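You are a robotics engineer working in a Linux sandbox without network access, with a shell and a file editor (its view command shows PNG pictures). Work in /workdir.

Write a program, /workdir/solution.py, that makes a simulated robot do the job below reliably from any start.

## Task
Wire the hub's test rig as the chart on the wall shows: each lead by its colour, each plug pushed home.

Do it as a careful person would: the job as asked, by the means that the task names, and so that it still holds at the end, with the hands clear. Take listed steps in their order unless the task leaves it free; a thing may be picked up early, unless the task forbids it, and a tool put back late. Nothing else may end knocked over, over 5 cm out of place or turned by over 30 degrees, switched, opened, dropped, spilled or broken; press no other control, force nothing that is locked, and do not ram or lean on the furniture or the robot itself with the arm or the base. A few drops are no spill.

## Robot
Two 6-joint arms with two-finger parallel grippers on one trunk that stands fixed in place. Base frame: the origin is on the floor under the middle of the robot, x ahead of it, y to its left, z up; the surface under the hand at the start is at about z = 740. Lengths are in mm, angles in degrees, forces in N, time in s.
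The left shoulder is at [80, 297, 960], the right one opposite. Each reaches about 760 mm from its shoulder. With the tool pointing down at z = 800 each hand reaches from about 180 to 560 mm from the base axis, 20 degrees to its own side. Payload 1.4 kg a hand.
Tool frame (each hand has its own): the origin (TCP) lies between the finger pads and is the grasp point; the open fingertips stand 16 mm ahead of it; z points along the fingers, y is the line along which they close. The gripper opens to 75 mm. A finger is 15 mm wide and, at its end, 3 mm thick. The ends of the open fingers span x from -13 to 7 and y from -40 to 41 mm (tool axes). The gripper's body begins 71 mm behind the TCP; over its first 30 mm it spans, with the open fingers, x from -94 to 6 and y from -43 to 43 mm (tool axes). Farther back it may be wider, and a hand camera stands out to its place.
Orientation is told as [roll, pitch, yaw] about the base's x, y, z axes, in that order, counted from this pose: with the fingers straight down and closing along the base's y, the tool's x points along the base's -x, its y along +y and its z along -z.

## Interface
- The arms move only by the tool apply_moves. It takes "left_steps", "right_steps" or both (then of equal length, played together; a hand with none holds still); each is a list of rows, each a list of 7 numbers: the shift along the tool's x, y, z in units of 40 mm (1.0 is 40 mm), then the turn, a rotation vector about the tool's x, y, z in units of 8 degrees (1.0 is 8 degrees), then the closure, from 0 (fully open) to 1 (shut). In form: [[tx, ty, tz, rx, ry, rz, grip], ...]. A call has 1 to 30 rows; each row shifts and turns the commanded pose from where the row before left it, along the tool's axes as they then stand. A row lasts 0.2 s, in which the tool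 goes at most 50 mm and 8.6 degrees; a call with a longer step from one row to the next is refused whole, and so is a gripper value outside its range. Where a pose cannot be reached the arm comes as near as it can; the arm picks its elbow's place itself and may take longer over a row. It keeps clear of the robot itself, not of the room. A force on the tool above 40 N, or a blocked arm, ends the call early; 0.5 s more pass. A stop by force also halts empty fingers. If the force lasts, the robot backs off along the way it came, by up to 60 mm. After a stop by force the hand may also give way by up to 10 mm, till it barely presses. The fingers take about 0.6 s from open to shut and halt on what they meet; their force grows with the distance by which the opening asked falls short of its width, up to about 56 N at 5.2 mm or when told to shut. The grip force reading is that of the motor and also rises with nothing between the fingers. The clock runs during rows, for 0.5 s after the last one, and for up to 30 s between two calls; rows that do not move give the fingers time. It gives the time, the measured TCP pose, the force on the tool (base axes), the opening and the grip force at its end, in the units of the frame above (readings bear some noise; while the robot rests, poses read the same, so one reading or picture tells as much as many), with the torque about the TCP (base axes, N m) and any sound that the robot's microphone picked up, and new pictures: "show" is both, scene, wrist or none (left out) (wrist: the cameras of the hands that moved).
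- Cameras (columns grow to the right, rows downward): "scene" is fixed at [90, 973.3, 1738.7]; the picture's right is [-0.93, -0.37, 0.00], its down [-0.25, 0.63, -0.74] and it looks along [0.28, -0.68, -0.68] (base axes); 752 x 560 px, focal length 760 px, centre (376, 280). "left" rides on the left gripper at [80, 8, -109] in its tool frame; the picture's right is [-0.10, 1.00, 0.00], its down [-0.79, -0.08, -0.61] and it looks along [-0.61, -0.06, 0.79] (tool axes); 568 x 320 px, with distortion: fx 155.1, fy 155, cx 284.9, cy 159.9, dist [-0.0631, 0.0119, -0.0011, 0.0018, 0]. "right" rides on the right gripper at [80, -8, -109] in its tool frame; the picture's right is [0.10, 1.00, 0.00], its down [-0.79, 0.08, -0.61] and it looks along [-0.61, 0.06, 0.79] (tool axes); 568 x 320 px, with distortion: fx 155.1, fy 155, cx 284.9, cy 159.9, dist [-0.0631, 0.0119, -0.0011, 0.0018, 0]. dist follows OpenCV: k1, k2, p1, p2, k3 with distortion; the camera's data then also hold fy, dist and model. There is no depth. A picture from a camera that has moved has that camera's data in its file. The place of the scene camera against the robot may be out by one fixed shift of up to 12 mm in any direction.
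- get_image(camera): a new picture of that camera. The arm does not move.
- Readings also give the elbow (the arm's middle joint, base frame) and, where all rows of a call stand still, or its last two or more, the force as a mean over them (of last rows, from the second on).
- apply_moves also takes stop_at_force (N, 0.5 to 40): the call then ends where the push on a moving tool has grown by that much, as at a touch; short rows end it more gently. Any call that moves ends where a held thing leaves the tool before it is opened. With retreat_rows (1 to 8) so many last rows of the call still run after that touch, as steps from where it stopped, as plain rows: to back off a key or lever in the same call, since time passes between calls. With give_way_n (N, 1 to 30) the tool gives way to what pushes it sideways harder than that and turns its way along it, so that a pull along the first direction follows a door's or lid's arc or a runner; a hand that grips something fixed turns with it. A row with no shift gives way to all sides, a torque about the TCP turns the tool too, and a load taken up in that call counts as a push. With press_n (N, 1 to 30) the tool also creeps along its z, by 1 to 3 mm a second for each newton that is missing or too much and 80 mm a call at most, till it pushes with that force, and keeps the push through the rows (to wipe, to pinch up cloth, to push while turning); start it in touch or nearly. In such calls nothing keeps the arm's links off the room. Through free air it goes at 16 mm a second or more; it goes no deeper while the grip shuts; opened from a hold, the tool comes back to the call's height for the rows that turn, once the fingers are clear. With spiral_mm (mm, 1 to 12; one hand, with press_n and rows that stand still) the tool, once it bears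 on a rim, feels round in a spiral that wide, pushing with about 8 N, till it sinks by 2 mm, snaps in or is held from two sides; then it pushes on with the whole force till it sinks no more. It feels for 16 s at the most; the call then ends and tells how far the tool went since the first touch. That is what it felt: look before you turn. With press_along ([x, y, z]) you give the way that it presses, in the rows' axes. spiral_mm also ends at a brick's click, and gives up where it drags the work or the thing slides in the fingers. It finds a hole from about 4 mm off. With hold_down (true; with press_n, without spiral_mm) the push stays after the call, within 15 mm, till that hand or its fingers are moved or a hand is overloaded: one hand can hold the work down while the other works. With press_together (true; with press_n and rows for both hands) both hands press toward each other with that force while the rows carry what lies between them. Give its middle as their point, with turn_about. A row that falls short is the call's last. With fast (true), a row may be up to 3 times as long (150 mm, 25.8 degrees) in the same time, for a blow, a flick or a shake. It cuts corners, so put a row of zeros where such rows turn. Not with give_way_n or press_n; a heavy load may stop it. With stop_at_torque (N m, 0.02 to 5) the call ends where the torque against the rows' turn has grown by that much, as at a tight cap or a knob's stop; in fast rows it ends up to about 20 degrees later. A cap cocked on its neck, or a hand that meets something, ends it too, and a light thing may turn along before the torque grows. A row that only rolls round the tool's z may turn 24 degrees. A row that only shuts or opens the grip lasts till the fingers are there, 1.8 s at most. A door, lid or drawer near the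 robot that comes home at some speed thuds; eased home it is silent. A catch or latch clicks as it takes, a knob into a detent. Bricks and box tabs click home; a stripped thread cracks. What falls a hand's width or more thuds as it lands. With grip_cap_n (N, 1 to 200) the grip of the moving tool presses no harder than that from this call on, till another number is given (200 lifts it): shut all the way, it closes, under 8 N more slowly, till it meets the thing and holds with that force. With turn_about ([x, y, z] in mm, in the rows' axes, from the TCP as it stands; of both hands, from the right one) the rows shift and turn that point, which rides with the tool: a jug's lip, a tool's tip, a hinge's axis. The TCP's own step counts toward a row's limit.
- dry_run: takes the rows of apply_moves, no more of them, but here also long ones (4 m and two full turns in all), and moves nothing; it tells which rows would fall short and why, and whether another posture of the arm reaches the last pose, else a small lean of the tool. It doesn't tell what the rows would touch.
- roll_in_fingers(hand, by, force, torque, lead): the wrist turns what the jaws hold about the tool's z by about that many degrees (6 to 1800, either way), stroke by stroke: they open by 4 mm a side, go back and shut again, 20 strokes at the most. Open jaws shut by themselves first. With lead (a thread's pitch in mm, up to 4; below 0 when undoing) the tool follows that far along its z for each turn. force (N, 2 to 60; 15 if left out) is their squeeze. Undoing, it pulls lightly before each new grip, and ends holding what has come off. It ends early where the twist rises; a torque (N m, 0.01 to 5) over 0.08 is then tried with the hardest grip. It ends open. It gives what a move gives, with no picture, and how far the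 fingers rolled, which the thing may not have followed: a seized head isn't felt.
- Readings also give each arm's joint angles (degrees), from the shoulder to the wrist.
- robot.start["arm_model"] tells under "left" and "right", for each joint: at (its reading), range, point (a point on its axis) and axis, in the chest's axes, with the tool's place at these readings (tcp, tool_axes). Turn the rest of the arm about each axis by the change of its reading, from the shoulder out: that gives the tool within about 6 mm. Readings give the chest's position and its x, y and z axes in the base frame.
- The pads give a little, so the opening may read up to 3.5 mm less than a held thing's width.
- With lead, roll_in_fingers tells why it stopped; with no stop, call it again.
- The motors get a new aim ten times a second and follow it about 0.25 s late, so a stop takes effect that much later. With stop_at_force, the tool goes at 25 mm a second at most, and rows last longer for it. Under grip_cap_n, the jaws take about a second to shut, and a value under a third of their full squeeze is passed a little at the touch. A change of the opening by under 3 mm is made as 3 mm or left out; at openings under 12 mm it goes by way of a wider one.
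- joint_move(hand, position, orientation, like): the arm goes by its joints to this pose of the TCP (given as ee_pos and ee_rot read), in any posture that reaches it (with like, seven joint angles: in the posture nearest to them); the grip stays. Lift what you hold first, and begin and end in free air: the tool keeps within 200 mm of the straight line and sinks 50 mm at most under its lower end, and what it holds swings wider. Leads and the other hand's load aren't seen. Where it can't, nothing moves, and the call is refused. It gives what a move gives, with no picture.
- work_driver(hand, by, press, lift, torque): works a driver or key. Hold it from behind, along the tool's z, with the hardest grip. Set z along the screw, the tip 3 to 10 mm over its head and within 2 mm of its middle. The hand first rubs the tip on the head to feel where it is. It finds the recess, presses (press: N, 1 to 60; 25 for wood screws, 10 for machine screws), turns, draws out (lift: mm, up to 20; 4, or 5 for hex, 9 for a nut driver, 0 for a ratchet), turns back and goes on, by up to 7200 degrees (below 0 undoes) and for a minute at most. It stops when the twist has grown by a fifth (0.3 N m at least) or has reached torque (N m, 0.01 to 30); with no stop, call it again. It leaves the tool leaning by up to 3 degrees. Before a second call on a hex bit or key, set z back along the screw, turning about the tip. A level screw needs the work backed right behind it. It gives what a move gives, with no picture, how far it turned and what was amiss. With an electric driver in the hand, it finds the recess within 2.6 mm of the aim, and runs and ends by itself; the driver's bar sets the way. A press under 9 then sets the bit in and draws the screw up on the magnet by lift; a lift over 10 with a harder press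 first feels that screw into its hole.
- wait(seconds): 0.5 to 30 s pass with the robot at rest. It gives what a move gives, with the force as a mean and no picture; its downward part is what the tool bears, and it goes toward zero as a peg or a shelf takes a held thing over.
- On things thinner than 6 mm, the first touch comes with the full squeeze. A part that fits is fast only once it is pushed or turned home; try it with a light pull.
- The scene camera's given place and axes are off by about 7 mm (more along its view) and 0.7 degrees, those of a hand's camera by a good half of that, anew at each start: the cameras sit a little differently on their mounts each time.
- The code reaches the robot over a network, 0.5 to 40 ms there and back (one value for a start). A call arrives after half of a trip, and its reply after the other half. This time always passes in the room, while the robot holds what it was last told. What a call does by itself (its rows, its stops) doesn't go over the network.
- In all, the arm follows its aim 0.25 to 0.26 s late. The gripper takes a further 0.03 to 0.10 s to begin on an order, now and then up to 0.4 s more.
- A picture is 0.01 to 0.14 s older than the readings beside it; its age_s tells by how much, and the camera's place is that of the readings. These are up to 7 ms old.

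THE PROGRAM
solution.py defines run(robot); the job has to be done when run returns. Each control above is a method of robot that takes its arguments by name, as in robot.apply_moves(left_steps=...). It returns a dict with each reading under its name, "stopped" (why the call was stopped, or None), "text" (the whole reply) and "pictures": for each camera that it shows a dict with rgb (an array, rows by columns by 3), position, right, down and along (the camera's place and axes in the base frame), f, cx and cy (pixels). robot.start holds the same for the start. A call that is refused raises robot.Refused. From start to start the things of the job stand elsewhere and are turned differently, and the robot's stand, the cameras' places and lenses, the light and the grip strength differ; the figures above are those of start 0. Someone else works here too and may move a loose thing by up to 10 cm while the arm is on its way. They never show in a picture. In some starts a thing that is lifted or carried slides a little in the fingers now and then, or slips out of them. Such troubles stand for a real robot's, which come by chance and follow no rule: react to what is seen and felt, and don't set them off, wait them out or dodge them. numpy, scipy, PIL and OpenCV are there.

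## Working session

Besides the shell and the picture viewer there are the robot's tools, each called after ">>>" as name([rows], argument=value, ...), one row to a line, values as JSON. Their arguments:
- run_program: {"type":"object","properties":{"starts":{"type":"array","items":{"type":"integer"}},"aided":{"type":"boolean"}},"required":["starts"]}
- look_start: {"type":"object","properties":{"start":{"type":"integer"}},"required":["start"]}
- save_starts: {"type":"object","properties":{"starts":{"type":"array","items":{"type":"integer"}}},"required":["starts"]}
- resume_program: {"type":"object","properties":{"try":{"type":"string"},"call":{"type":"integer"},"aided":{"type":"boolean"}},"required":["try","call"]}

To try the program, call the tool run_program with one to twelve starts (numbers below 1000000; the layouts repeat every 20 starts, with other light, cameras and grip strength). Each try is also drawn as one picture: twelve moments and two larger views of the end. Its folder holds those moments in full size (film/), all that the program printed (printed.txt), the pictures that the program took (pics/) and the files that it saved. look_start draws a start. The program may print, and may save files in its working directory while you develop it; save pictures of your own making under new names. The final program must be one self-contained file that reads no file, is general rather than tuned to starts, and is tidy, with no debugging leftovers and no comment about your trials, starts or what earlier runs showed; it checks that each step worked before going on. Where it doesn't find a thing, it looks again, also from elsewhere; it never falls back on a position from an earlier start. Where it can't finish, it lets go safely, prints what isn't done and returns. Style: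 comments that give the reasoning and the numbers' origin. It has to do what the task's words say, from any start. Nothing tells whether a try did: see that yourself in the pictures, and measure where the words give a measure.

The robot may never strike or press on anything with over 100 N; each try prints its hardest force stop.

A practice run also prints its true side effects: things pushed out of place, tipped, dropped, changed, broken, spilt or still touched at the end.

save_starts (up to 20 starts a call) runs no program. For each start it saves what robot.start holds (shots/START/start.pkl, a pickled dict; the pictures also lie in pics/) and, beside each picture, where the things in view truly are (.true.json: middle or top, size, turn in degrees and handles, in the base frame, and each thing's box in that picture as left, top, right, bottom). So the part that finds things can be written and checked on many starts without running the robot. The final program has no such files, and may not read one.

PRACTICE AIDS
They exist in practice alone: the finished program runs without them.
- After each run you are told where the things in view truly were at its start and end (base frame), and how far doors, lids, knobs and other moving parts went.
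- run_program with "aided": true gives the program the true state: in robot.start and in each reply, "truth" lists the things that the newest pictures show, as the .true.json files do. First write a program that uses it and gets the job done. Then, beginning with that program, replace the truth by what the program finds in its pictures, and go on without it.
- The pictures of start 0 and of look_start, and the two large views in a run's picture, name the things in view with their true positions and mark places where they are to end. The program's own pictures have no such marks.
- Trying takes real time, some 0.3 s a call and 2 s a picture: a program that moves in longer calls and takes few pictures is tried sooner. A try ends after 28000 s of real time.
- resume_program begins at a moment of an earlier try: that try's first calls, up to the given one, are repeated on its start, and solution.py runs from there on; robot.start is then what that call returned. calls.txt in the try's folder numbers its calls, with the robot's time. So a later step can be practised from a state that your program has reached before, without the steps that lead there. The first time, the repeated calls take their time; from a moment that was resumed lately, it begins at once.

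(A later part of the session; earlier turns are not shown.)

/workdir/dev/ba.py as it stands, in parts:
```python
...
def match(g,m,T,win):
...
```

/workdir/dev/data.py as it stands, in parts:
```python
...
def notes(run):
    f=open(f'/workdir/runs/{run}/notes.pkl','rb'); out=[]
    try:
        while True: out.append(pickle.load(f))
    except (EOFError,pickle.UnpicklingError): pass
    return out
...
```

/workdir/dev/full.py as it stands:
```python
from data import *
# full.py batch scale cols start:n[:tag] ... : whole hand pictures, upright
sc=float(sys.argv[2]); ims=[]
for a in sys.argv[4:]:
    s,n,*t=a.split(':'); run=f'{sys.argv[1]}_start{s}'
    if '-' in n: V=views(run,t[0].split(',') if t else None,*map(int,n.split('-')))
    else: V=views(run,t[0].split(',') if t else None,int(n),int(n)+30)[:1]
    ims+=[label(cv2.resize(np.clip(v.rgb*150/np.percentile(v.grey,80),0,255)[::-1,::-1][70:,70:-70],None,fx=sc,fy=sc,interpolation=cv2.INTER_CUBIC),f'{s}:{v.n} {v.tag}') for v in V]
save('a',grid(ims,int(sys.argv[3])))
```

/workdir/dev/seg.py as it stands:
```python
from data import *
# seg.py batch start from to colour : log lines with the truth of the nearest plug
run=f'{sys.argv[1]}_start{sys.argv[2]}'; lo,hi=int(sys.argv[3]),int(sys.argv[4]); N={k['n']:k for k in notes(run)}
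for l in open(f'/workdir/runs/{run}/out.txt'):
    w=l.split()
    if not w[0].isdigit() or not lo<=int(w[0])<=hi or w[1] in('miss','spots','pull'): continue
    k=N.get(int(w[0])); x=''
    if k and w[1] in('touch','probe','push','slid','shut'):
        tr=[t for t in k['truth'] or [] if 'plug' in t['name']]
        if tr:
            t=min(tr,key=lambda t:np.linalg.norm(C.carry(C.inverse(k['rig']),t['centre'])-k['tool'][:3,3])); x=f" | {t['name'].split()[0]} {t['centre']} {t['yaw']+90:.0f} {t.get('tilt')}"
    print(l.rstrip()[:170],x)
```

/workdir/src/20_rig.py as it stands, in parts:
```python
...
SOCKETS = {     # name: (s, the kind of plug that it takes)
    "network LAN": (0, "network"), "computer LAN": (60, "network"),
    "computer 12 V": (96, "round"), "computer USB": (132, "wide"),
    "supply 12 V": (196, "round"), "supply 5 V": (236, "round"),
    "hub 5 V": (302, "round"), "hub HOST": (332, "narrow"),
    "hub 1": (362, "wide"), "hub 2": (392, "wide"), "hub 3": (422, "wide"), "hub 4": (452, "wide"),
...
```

View /workdir/dev/a.png

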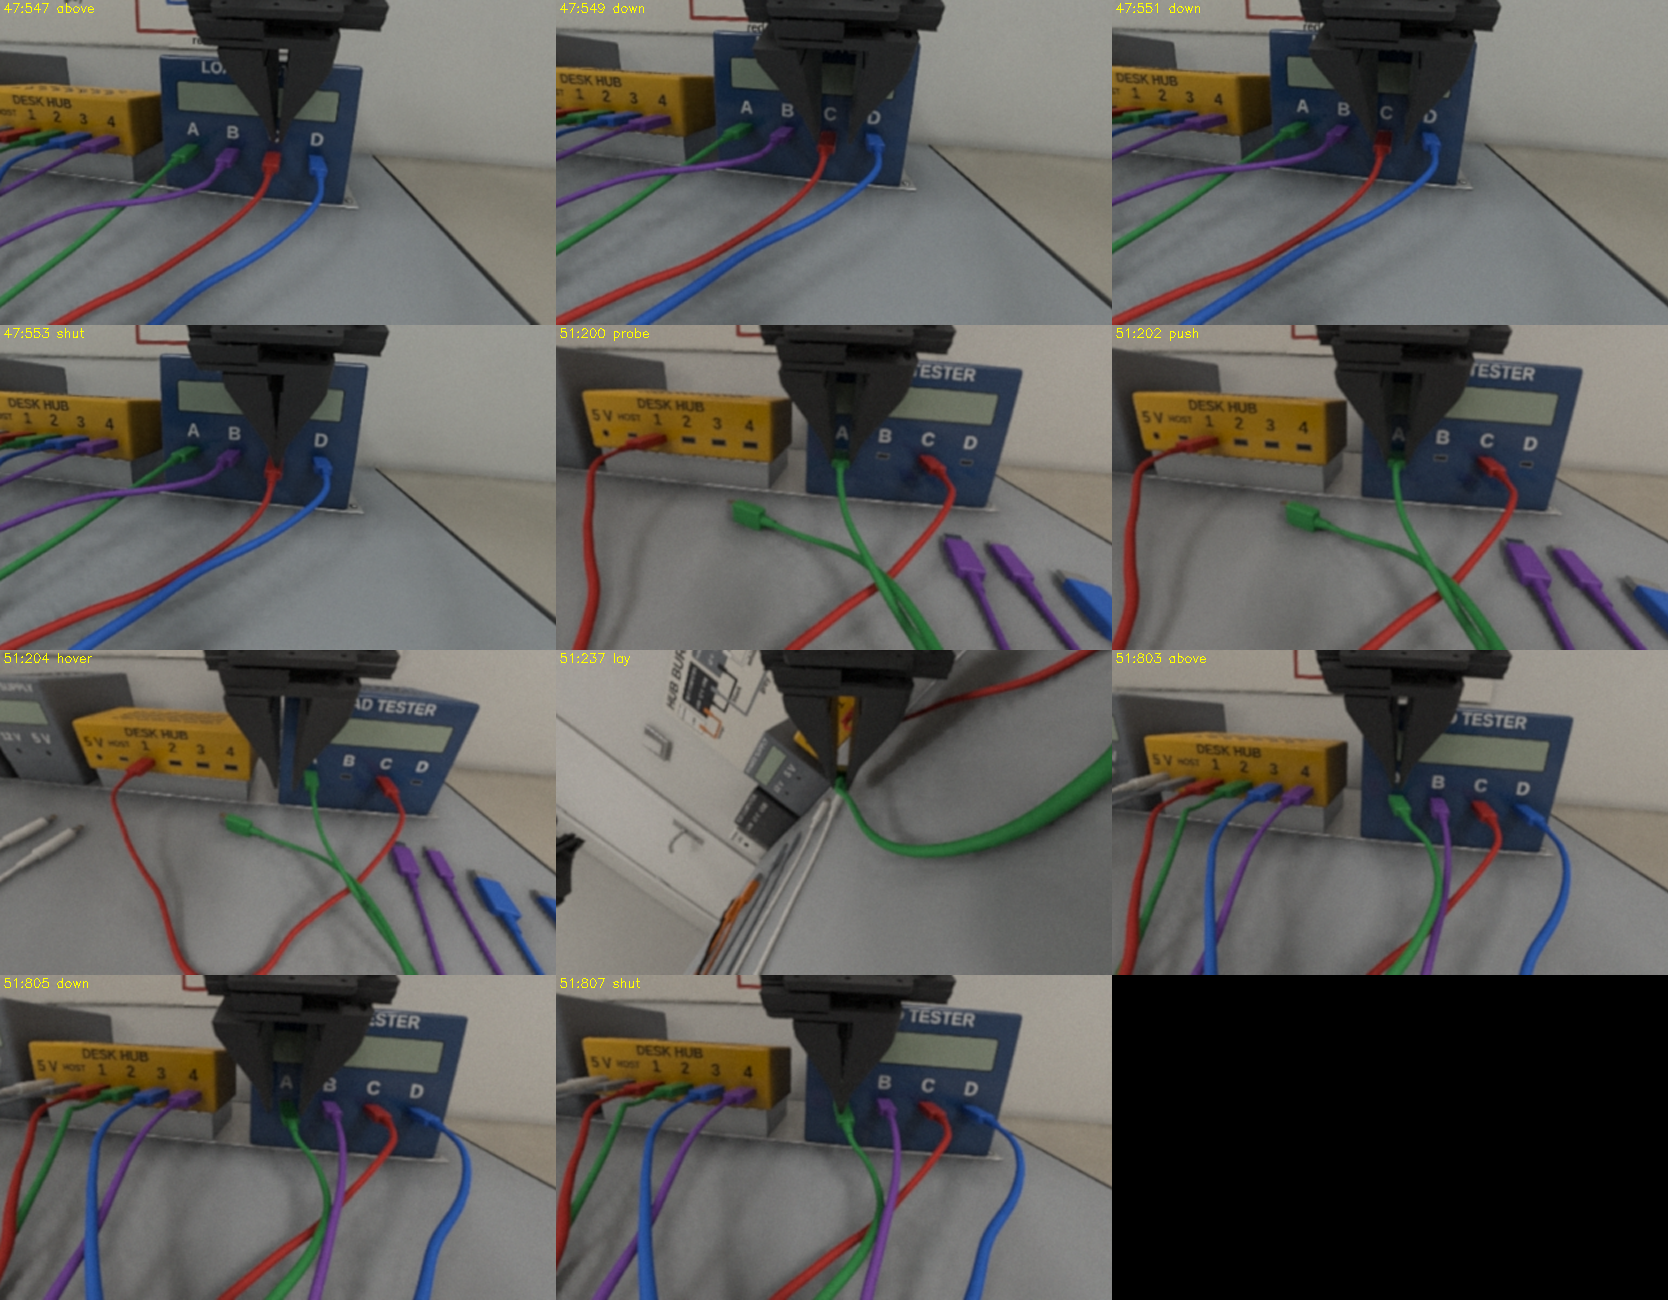

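```bash
cd /workdir/dev && cat > t.py <<'EOF'
from data import *
import re,glob
# lateral error of the hand at above / down during the re-press
for d in sorted(glob.glob('/workdir/runs/030_*')):
    run=d.split('/')[-1]; N=notes(run); L=open(d+'/out.txt').read().split('\n')
    ev=[(int(m[1]),m[2]) for l in L if (m:=re.match(r'(\d+) AGAIN (.*?) (False|True|MISSED)',l))][:16]
    row=[]
    for n,sock in ev:
        a=[k for k in N if k['n']<=n and k['tag']=='above'][-1]; dn=[k for k in N if a['n']<k['n']<=n and k['tag']=='down'][0]
        y=-C.SOCKETS[sock][0]
        row.append('%.0f/%.0f%s'%(a['tool'][1,3]-y,dn['tool'][1,3]-y,'' if a['fixed'] and dn['fixed'] else '?'))
    print(run[-2:],' '.join(row))
N=notes('030_start47')
for k in N:
    if 535<=k['n']<=562: print(k['n'],k['tag'],k['fixed'],k['marks'],k['tool'][:3,3],k['q'],k['state'][:6])
EOF
python3 t.py; sed -n 545,553p ../runs/030_start47/calls.txt | cut -c1-200
```

```text
42 -3/-2 1/2 -1/-1 -1/-1 1/-1 -1/-1 -3/-1 -1/-2 -2/-1 0/0 -3/-0 -0/-1 -1/-2 1/0 1/0 -0/-1
44 -0/-0 1/1 2/1 -2/-2 1/-0 -1/0 0/-0 -0/-1 -2/-1 -1/-1 3/2 6/2 4/2 0/1 -1/-0 2/2
45 0/0 2/1 2/1 1/1 1/2 -1/2 -0/1 2/-1 -2/0 2/1 1/0 3/2 -1/-2 3/-0 -4/-0 1/-0
46 0/0 2/2 3/1 3/3 2/0 0/-0 -1/0 -1/0 -1/-0 0/-0 -1/-0 3/-0 2/-0 2/1 2/2 2/2
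47 -4/-3 -3/-4 -3/-3 -1/-2 -3/-3 -3/-2 -3/-1 -3/-2 -5/-1 -4/-2 -4/-1 0/-2 -1/-0 -3/-3 -1/-0 -2/-2
48 -2/1 -3/-1 -1/-0 -2/-1 1/1 -3/-2 -2/0 -2/1 -2/-2 -1/-0 1/1 -0/-0 1/1 2/1 1/0 0/-0
51 -1/-1 3/3 -1/-1 -1/-0 1/-0 -3/-1 -2/0 -3/0 -3/-1 -3/0 2/1 4/4 3/2 5/2 4/2 2/1
53 -0/0 -0/1 0/-0 1/0 -0/0 -1/0 2/2 -0/-0 -4/2 -2/-1 5/1 1/1 2/1 0/-1 2/0 -1/-1
54 -4/-3 -1/-1 -3/-2 -3/-2 -4/-2 -2/-1 -2/0 -4/-4 -1/-3 -2/-1 3/-0 -2/-2 2/0 1/1 -1/-1 0/1
55 -2/-2 -2/-1 -4/-2 -3/-1 -4/-1 -3/-0 -5/-2 -3/0 -3/-3 -1/-1 -2/-2 -1/-1 -2/-1 0/0 -5/-1 -1/-1
59 0/0 -1/-1 2/0 0/-0 -1/-1 -1/-0 -3/-1 -3/-0 -3/-0 -1/-0 1/-1 2/0 2/1 2/1 -0/-0 1/-0
77 
536 inspect True 14 [ -64.27 -693.84   33.49] [-22.83  36.72  93.01  30.41  79.92 -18.7 ] [ 0.42 -0.01  1.36 -1.33  2.81 -1.37]
538 above True 13 [ -27.26 -645.06   35.5 ] [-17.13  30.24 110.97   0.34  77.12 -11.4 ] [ 0.35 -0.08  1.32 -1.31  2.79 -1.34]
540 down True 13 [ -28.14 -644.49   12.85] [-17.05  33.3  112.3   -3.87  77.13 -10.99] [ 0.27 -0.04  1.31 -1.35  2.82 -1.39]
542 shut True 13 [ -28.69 -641.55   12.27] [-17.14  33.34 112.29  -3.66  76.47 -11.02] [ 0.42 -0.06  1.35 -1.31  2.72 -1.35]
544 push True 13 [ -28.27 -640.92   12.67] [-16.88  33.35 111.9   -3.08  76.88 -10.85] [ 0.4  -0.04  1.37 -1.32  2.76 -1.37]
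547 above True 12 [ -27.07 -608.17   35.25] [-12.06  28.77 113.6   -1.4   80.12  -7.18] [ 0.43 -0.04  1.28 -1.32  2.8  -1.37]
549 down True 12 [ -26.7  -609.22   16.21] [-11.99  31.49 114.99  -5.78  80.6   -7.01] [ 0.41 -0.03  1.22 -1.33  2.86 -1.37]
551 down True 13 [ -26.73 -609.1    15.29] [-11.86  31.68 114.85  -5.61  80.54  -7.01] [ 0.3  -0.03  1.2  -1.33  2.91 -1.39]
553 shut True 12 [ -26.79 -606.97   14.31] [-11.72  31.76 114.93  -5.76  80.37  -6.98] [ 0.32  0.01  1.18 -1.29  2.84 -1.38]
556 above True 16 [ -28.72 -571.51   33.21] [ -6.72  27.95 115.53  -2.6   83.4   -2.94] [ 0.42 -0.02  1.18 -1.19  2.79 -1.42]
558 down True 16 [ -27.51 -571.66   13.69] [ -6.64  30.93 116.73  -7.08  83.43  -2.87] [ 0.35  0.01  1.14 -1.24  2.85 -1.35]
560 shut True 16 [ -28.19 -569.54   12.97] [ -6.69  31.04 116.7   -6.94  82.97  -2.84] [ 0.46 -0.05  1.18 -1.22  2.77 -1.37]
562 push True 16 [ -27.88 -568.99   13.47] [ -6.42  31.02 116.29  -6.35  83.35  -2.64] [ 0.4  -0.01  1.21 -1.2   2.82 -1.35]
545 623.0 s apply_moves
546 624.4 s apply_moves
547 624.4 s get_image
548 626.5 s apply_moves
549 626.5 s get_image
550 627.3 s apply_moves
551 627.3 s get_image
552 628.5 s apply_moves
553 628.5 s get_image
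```

```bash
cd /workdir/dev && grep -E "SOUND.*pop|halt|taut" ../runs/030_start77/out.txt | cut -c1-230; cat when.py; python3 full.py 030 1.0 4 77:222 77:229 77:235 77:240 77:258 77:271 77:306 77:318 77:344 77:360 77:377 77:393 77:485 77:499 77:529 77:580
```

```text
299 halt right (heard: snap stopped in row 9 (right hand): the force on the tool passed its limit at 40 N (the readings are from after the stop); the commanded pose is now the measured one)
383 halt right (stopped in row 3 (right hand): the held thing left the tool; the commanded pose is now the measured one)
500 SOUND apply_moves 'pop'
502 SOUND apply_moves 'pop'
503 SOUND apply_moves 'pop'
589 taut [ 3.75 -1.65  0.77] 5.70
590 taut [2.86 0.91 0.17] 5.70
591 taut [ -0.23 -14.49   0.98] 5.70
592 taut [  3.86 -15.25  13.24] 5.70
593 taut [2.23 1.14 6.28] 5.70
594 taut [ 3.22 -2.31  4.71] 5.70
616 taut [ 2.61 -6.36  0.39] 6.00
617 taut [4.8  2.11 0.33] 6.00
618 taut [  0.35 -11.86   1.03] 6.00
619 taut [  4.44 -12.73  12.75] 6.00
620 taut [3.02 0.93 7.96] 6.00
621 taut [ 3.19 -7.33  6.49] 6.00
924 halt left (heard: snap stopped in row 8 (left hand): the force on the tool passed its limit at 40 N (the readings are from after the stop); the commanded pose is now the measured one)
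1037 SOUND apply_moves 'pop'
1038 SOUND apply_moves 'pop'
1131 halt right (right hand out of reach, approached as far as the arm can: row 5 (row 5: the arm would meet the robot's body; short by 15.0 mm and 3.0 degrees))
1135 halt right (right hand out of reach, approached as far as the arm can: row 4 (row 4: the arm would meet the robot's body; short by 7.0 mm and 0.0 degrees))
1144 halt right (right hand out of reach, approached as far as the arm can: row 7 (row 7: the arm would meet the robot's body; short by 12.0 mm and 0.0 degrees))
1147 halt right (right hand out of reach, approached as far as the arm can: row 2 (row 2: the arm would meet the robot's body; short by 7.0 mm and 0.0 degrees))
1150 halt right (right hand out of reach, approached as far as the arm can: row 7 (row 7: the arm would meet the robot's body; short by 3.0 mm and 0.0 degrees))
1153 halt right (right hand out of reach, approached as far as the arm can: row 3 (row 3: the arm would meet the robot's body; short by 7.0 mm and 0.0 degrees))
1156 halt right (right hand out of reach, approached as far as the arm can: row 1 (row 1: the arm would meet the robot's body; short by 13.0 mm and 0.0 degrees))
from data import *
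# when.py batch start colour : truth changes of that colour's plugs
run=f'{sys.argv[1]}_start{sys.argv[2]}'; last=None
for k in notes(run):
    tr=[t for t in k['truth'] or [] if sys.argv[3] in t['name'] and 'plug' in t['name']]
    if not tr: continue
    cur=[(t['name'].split()[1],*np.round(C.carry(C.inverse(k['rig']),t['centre'])/4)*4,round(t['yaw']+90),t.get('tilt')) for t in tr]
    raw=np.array([t['centre'] for t in tr])
    if last is None or raw.shape==last.shape and np.abs(raw-last).max()>4:
        print(k['n'],k['tag'],k['side'],k['tool'][:3,3].round(),[' '.join(map(str,c)) for c in cur]); last=raw
    elif raw.shape!=last.shape and len(raw)>len(last): last=raw
```

View /workdir/dev/a.png

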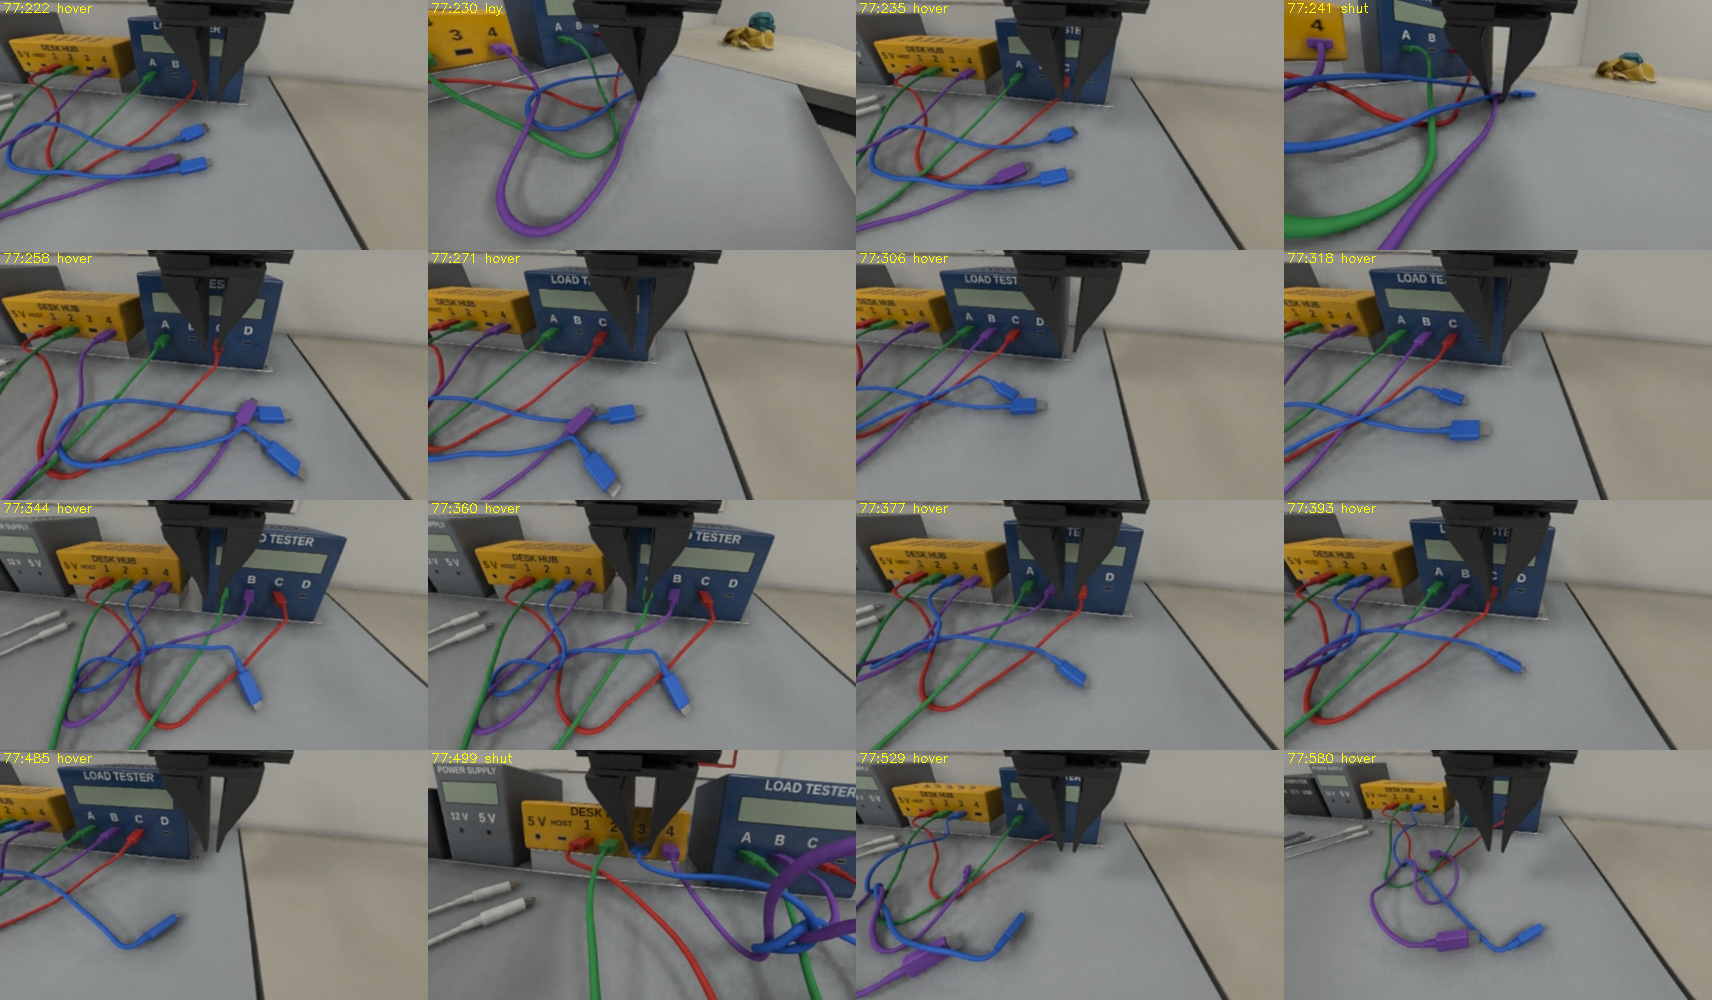

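```bash
cd /workdir/dev && python3 story.py 030 45 54 55 42 46 59 48 53 | grep -vE "^[0-9]+ [a-zA-Z0-9]+/? \([-0-9,]+\) [LR]~?( c[0-9.]+)?~? g[0-9.]+ (t )?(tp )?tpP! DONE@[0-9]+$" | grep -v "ROOM.* g[0-9.]* >([-0-9,]*)$" | cut -c1-260 | sed -E 's/LIFT \(([-0-9]+) .*\) \([0-9 ]*\)/LIFT \1/; s/LAND \(.*\]//'
```

```text
== 45
148 hub2 (-56,-370,40) R c1.0 g14.9 t t t t tpP! DONE@205
231 tB (-92,-607,-49) R g11.2 tp tp tpP! DONE@269
457 hub5V (-102,-351,-86) L~ g8.6 tpPP!L DONE@517
507 pc12V (-193,-30,98) L g8.6 tpP! DONE@569................ END 16 782.30
== 54
180 hub2 (-59,-314,52) R~ g0.0h7
537 sup12V/ (-73,-43,0)
539 LIFT -128 g0.6 
580 pc12V (-144,-110,89) L[-13/25] c1.1 g8.4 >(-80,-96,20)
593 pc12V (-89,-87,55) L g8.7 tpP! DONE@672................ END 16 880.60
== 55
104 tA/ (-126,-416,-28) R g11.2 <111 reach> t tpP! DONE@132
177 hub4/ (-143,-536,26) R[-13/25] c1.1 g14.8 >(-80,-466,20)^
290 netLAN/ (-153,-116,-32) L g12.7 <297 reach> tpP! DONE@328
439 sup5V/ (-65,-341,-31) L g8.3h3 >(-65,-271,-20)^
454 sup5V/ (-68,-263,-15) L g8.3 tpPP!L DONE@499
515 pc12V (-76,-46,-38)
517 LIFT -188 g0.0 
542 pc12V (-76,-47,-41)
546 LIFT -176 g1.0  <555  the held thing left t>
572 sup12V/ (-72,-47,-38)
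574 LIFT -152 g1.6 
611 pc12V (-89,-46,1) L[-92/25] c2.0~ g1.8 >(-149,-80,0)^
636 pc12V (-153,-54,11) L[-56/-5] c1.4 g1.6 >(-153,-54,11)?
649 sup12V/ (-153,-56,8) L[-13/10] c1.5 g8.6 >(-95,-126,8)
684 pc12V (-138,-19,90) L[-56/25] c1.2~ g1.3 >(-135,-98,91)
697 pc12V (-140,-94,108) L[-13/25r] c0.9~ g8.6 >(-95,-96,55)
712 pc12V (-96,-93,67) L g8.3 tpP! DONE@804................ END 16 1011.20
== 42
437 hub5V (-107,-370,-89) R[-13/25r] c0.9 g8.5 >(-95,-362,-55)
450 hub5V (-99,-364,-87) R[-13/25r] c0.9 g8.5 >(-65,-278,-55)^
463 hub5V (-59,-306,-77) R[-13/25] c1.1 g8.5 >(-65,-350,-20)^
522 pc12V (-202,-20,102) L[-13/25r] c1.0 g8.3 >(-80,-90,55)^
535 pc12V (-79,-90,54) L g8.3 tpP! DONE@635................ END 16 838.80
== 46
409 sup12V/ (-83,-23,-5)
411 LIFT -128 g0.0 
451 pc12V (-117,-79,86) L[-13/25] c0.9 g8.6 >(-65,-96,20)
464 pc12V (-70,-86,57) L g8.6 tpP! DONE@541................ END 16 743.50
== 59
123 tA/ (-113,-425,23)
125 LIFT -128 HIGH R[-56/25] c1.3 <132 reach> g0.0 >(-160,-443,23)
373 hubHOST/ (-160,-196,53) L c0.7~ HIGH
419 pcUSB (-178,-160,81)
423 sup5V/ (-68,-173,40) ROOM:grey48 L[-164/25] c2.0 g0.0 >(-142,-304,40)^
442 sup5V/ (-66,-178,27) ROOM:grey49 L[-164/10] c1.8 g0.0 >(-79,-297,27)^
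457 pcUSB (-178,-160,83) L[-13/25r] c0.9 g14.8 >(-125,-132,55)
491 hub5V/ (-7,-331,-55)
493 LIFT -188 g1.3 
516 sup5V (-117,-273,-109)
520 LIFT -80 g0.0 
545 sup5V/ (-102,-263,-113)
547 LIFT -188 g0.4 
596 sup5V (-167,-202,66) L c0.9 g8.6h3 >(-80,-236,20)^
643 pc12V (-42,-5,0)
645 LIFT -188 g2.0 
670 sup12V (-122,-208,1)
674 LIFT -104 g2.2 
720 pc12V (-137,-101,88) L[-13/25] c1.0 g8.6 >(-80,-96,20)
733 pc12V (-92,-86,68) L g8.3 tpP! DONE@877................ END 16 1083.20
== 48
182 hub4/ (-137,-510,130)
184 LIFT -188 g2.1 
221 hub4 (-78,-501,-4) R[-116/-5] c2.1 g1.5 >(-98,-500,-4)
240 tB/ (-151,-460,79) R[-56/25] c1.4 g0.0 >(-166,-518,79)
253 tB/ (-120,-526,20) R c0.7~ g4.2
265 tB/ (-107,-520,19) R[-56/25] c1.2 g0.3 >(-154,-537,19)
280 hub4/ (-117,-491,13) R[-92/-5] c1.5~ g1.2 >(-117,-491,13)?
295 hub4/ (-120,-492,12) R[-68/-5] c1.5~ g1.2 >(-148,-511,13)
310 tB/ (-125,-548,-2) R g11.1 <317 reach> t tpP! DONE@378
341 hub4 (-141,-459,68) R[-68/25] c1.4~ g1.2 >(-167,-525,66)
354 hub4 (-174,-499,100) R[-56/25] c1.3 g1.2 >(-65,-452,20)^
367 hub4 (-67,-453,30) R[-128/10] c1.8~ g0.9 >(-110,-607,28)
461 netLAN/ (-125,-129,-20) L <466  the force on the tool> g18.3
472 netLAN/ (-124,-130,-17) L c1.4~ <478 reach> g12.6h3 >(-80,-60,-18)
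643 sup12V/ (-26,-116,-8) L[-44/25] c1.4 g0.9 >(-95,-138,-8)
684 pc12V (-47,-75,35) L g8.7 tpP! DONE@790................ END 16 993.50
== 53
301 netLAN/ (-97,-86,-3) L g11.0 >(-65,-16,-3)
336 pcLAN (-71,-116,-78) L c0.8 g13.2 t tpPP!L DONE@397
369 hubHOST/ (-122,-228,-25) L g11.2 t t tpP! DONE@440
505 sup12V/ (-138,-113,-87)
507 LIFT -116 g0.0 
526 sup12V/ (-141,-109,-93)
528 LIFT -116 g1.2 
551 pc12V/ (-175,-192,175)
555 LIFT -128 HIGH L[-104/25r] c2.1 g1.6 >(-138,-132,175)
576 pc12V/ (-134,-146,179) L[-13/25r] c1.0 g8.6 >(-95,-96,55)
593 sup12V/ (-138,-209,172) L[-13/25r] c2.8 g8.6 >(-65,-172,55)^
608 sup12V/ (-76,-165,90) L[-13/25r] c0.9~ g8.6h2 >(-95,-196,55)^
625 sup12V/ (-99,-190,75) L[-13/25] c0.9 g8.4 >(-65,-208,20)^
662 pc12V (-107,-131,89) L[-13/25] c1.3 g8.6 >(-65,-96,20)
675 pc12V (-81,-98,77) L g8.6 tpPP!L DONE@801................ END 16 1013.00
```

```bash
cd /workdir/dev && python3 full.py 030 1.0 4 44:632 44:638-642:down,shut 44:653 44:659-664:down,shut 44:681 44:687-692:down,shut 44:716 44:746 44:752 44:756 44:762 44:768 44:776 44:780 44:790
```

```text
(no output)
```

View /workdir/dev/a.png

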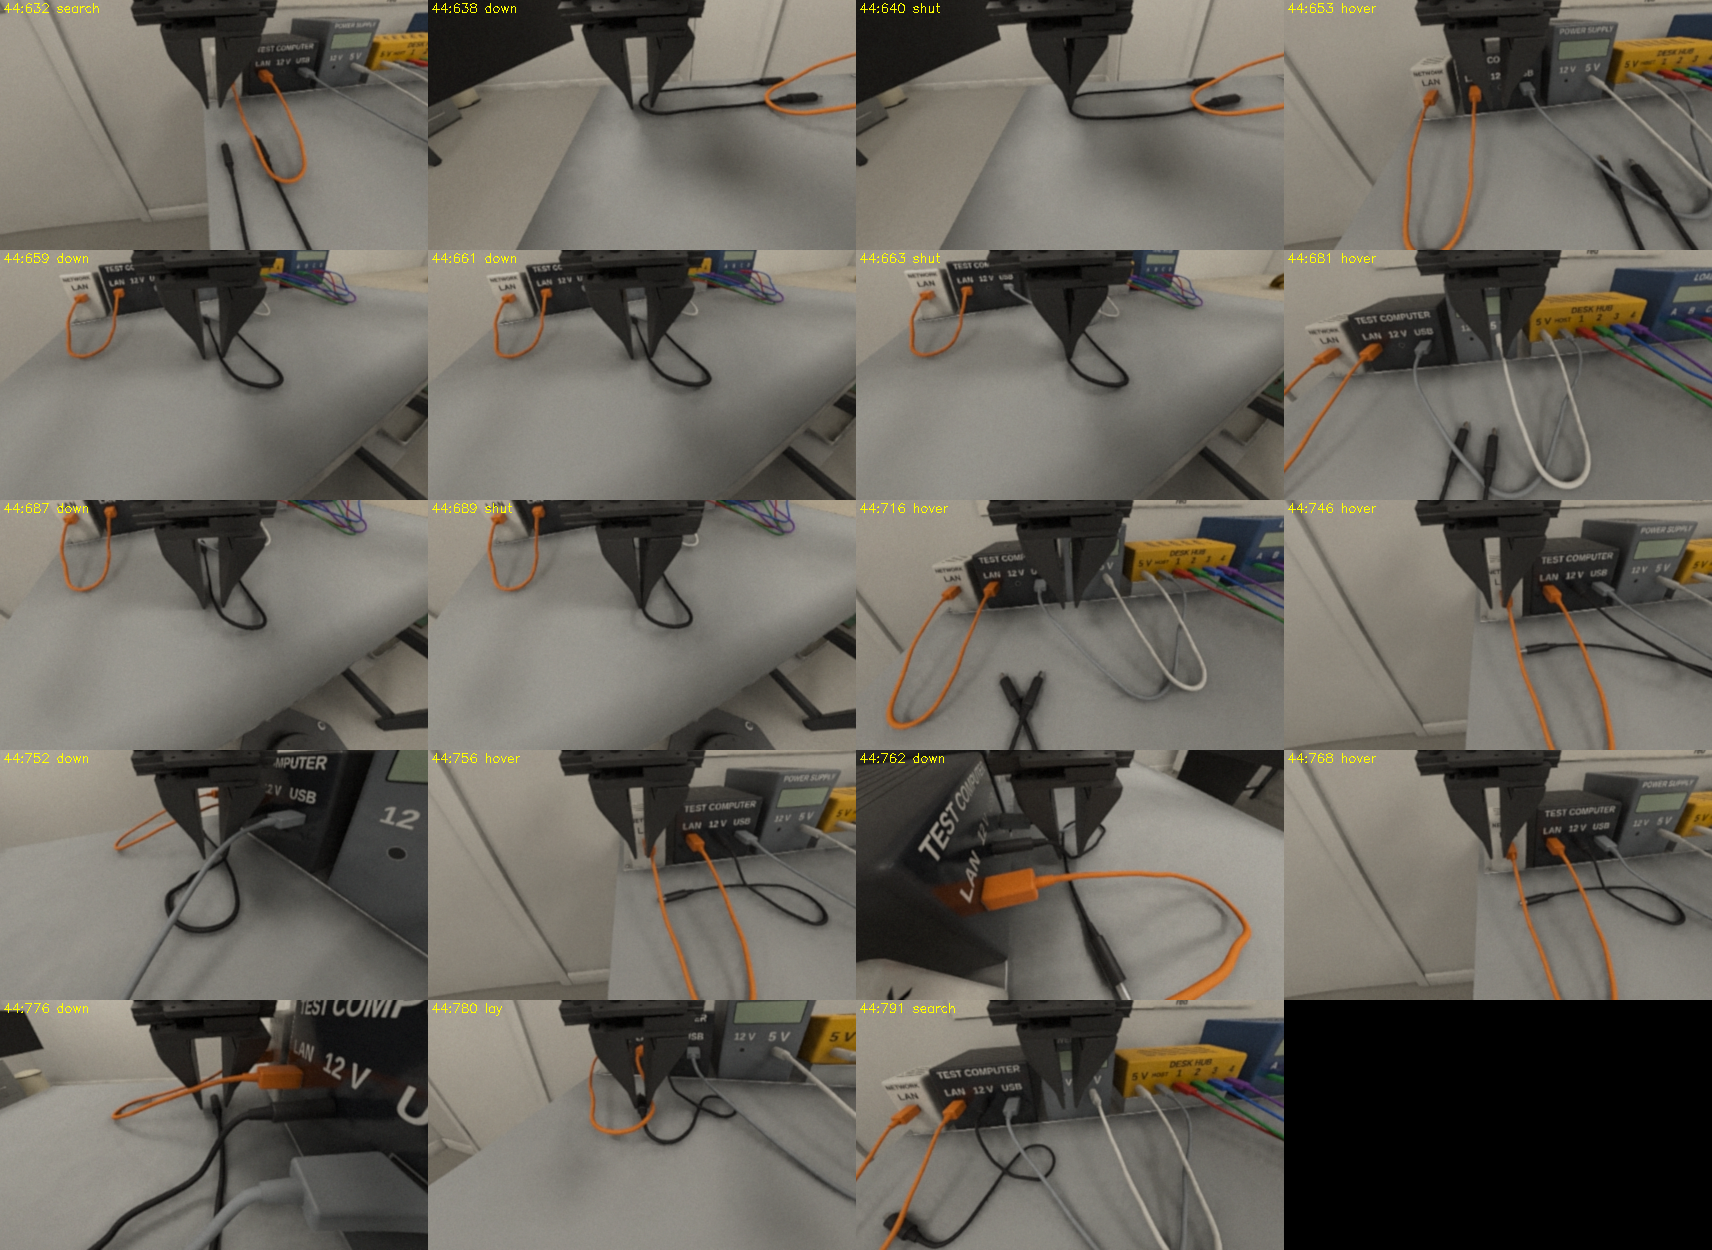

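```bash
cd /workdir/dev && cat > t.py <<'EOF'
from data import *
import re,glob
rows=[]
for d in sorted(glob.glob('/workdir/runs/030_*')+glob.glob('/workdir/runs/022_*')+glob.glob('/workdir/runs/021_*')):
    run=d.split('/')[-1]; N={k['n']:k for k in notes(run)}; cur=None
    for l in open(d+'/out.txt'):
        w=l.split()
        if len(w)<2: continue
        if w[1] in('GRASP','LIFT'):
            m=re.findall(r'-?[\d.]+',l.split(None,2)[2]); cur=(float(m[0]),float(m[1]),[]) if m and float(m[0])<-20 else None
        elif w[1]=='down' and cur:
            v=[np.array(x.split(),float) for x in re.findall(r'\[(.*?)\]',l)]; cur[2].append((v[1][2],v[2][2],N[int(w[0])]['fixed'],N[int(w[0])]['tool'][0,3]))
        elif w[1]=='shut' and cur:
            if w[2]=='True': rows.append((cur[1],len(cur[2]),*cur[2][-1],float(w[3])))
            cur=None
R=np.array(rows,float); print(len(R))
z=R[:,2]; g=R[:,-1]
for lo,hi in((-9,-1),(-1,0),(0,.5),(.5,1),(1,3)):
    m=(z>=lo)&(z<hi); print('z',lo,hi,m.sum(),'gap0 %.2f'%np.mean(g[m]<0.2),'median',np.median(g[m]))
for L in(-5,10,25,40):
    m=R[:,0]==L
    if m.any(): print('lean',L,m.sum(),'gap0 %.2f'%np.mean(g[m]<0.2))
for f in(0,1):
    m=R[:,4]==f; print('fixed',f,m.sum(),'gap0 %.2f'%np.mean(g[m]<0.2))
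for n in(1,2):
    m=R[:,1]==n; print('downs',n,m.sum(),'gap0 %.2f'%np.mean(g[m]<0.2))
EOF
python3 t.py
```

```text
133
z -9 -1 7 gap0 0.29 median 0.9
z -1 0 67 gap0 0.13 median 1.3
z 0 0.5 39 gap0 0.15 median 1.5
z 0.5 1 9 gap0 0.22 median 1.3
z 1 3 11 gap0 0.64 median 0.0
lean -5 25 gap0 0.04
lean 10 17 gap0 0.12
lean 25 87 gap0 0.25
lean 40 4 gap0 0.25
fixed 0 30 gap0 0.20
fixed 1 103 gap0 0.19
downs 1 113 gap0 0.16
downs 2 20 gap0 0.40
```

```bash
cd /workdir/dev && python3 seg.py 030 48 461 480 | cut -c1-250; python3 seg.py 030 47 1210 1220 | cut -c1-250; python3 seg.py 030 44 285 306 | cut -c1-250; grep -h halt ../runs/030_start{55,59}/out.txt | cut -c1-200;  sed -n 284,292p ../runs/030_start44/calls.txt; python3 full.py 030 1.0 4 48:461-470 47:1210-1217 44:285-304
```

```text
461 SIGHT network LAN (([-125.25 -129.19  -19.81] 11.40 5) ([-134.09 -154.52  -10.79] 9.57 5)) truth ((network (354.00 212.00 748.00) -20.00 87) (network (345.00 184.00 7 
461 free [0.16 0.64 0.85] 0.51 12.95 1.81 
461 GRASP left (-13.20 40.00 False) 0.30 
465 down [-0.08 -0.39 -0.28] [-1.    0.14  0.18] [-4.6  0.5 11.6] 
466 halt left (stopped in row 1 (left hand): the force on the tool passed its limit at 40 N (the readings are from after the stop); the commanded pose is now the measured 
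468 shut True 18.30 0.37  | orange [355.0, 211.0, 748.0] -19 86
472 SIGHT network LAN (([-124.39 -130.01  -17.37] 11.86 5) ([-134.22 -154.7   -10.81] 9.79 5)) truth ((network (355.00 211.00 748.00) -19.00 86) (network (345.00 184.00 7 
472 free [-0.11  0.18 -0.3 ] 0.80 13.02 2.26 
472 GRASP left (-13.20 40.00 False) 1.35 askew 
476 down [ 0.1   0.2  -0.15] [-1.3  -0.04 -1.13] [-2.8  0.5  8.1] 
477 light 13.80 
478 halt left (left hand out of reach, approached as far as the arm can: row 6 (row 6: the arm would meet the robot's body; short by 14.0 mm and 3.0 degrees)) 
1210 SIGHT tester C (([-187.74 -492.73  -12.53] 9.03 5)) truth () 
1210 free [0.57 0.21 0.32] -1.26 7.79 -0.59 
1210 GRASP right (-13.20 40.00 False) 0.20 
1214 down [-0.18 -0.47  0.1 ] [-2.73  2.42 -0.11] [-3.   0.3 12.1] 
1215 halt right (stopped in row 1 (right hand): the force on the tool passed its limit at 40 N (the readings are from after the stop); the commanded pose is now the measu 
1217 shut True 12.20 -0.00  | green [526.0, -296.0, 788.0] 0 91
1218 halt right (right hand out of reach, approached as far as the arm can: row 4 (row 4: the arm would meet the robot's body; short by 5.0 mm and 0.0 degrees)) 
285 SIGHT tester D (([ -90.31 -628.16  -85.04] 11.70 27)) truth () 
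285 free [1.85 0.19 4.91] -0.46 -45.00 3.35 
285 GRASP right (-13.20 40.00 False) 0.05 askew 
286 halt right (the right forearm leant on something, up to 19 N stopped in row 15 (right hand): the arm was blocked (forearm on something outside); the commanded pose is 
290 down [-1.73  0.25  1.23] [ 7.3   2.33 25.37] [ 0.1 -0.2  6. ] 
292 down [-1.73  0.25  1.23] [ 7.41  2.53 25.18] [-0.3 -1.5  6.9] 
292 shut False 15.40 None  | green [526.0, -196.0, 788.0] 0 91
306 SIGHT tester D (([ -90.55 -627.06  -84.03] 11.63 27)) truth () 
306 free [ 2.38 -0.57  5.37] -0.69 -46.05 3.98 
306 GRASP right (-13.20 40.00 False) 1.40 
111 halt right (right hand out of reach, approached as far as the arm can: row 5 (row 5: the arm would meet the robot's body; short by 8.0 mm and 1.0 degrees))
297 halt left (left hand out of reach, approached as far as the arm can: row 3 (row 3: the arm would meet the robot's body; short by 3.0 mm and 1.0 degrees))
555 halt left (stopped in row 3 (left hand): the held thing left the tool; the commanded pose is now the measured one)
132 halt right (right hand out of reach, approached as far as the arm can: row 3 (row 3: the arm would meet the robot's body; short by 9.0 mm and 0.0 degrees))
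284 307.2 s apply_moves
285 307.2 s get_image
286 312.2 s apply_moves
287 313.0 s joint_move
288 313.0 s get_image
289 316.0 s apply_moves
290 316.1 s get_image
291 316.9 s apply_moves
292 316.9 s get_image
```

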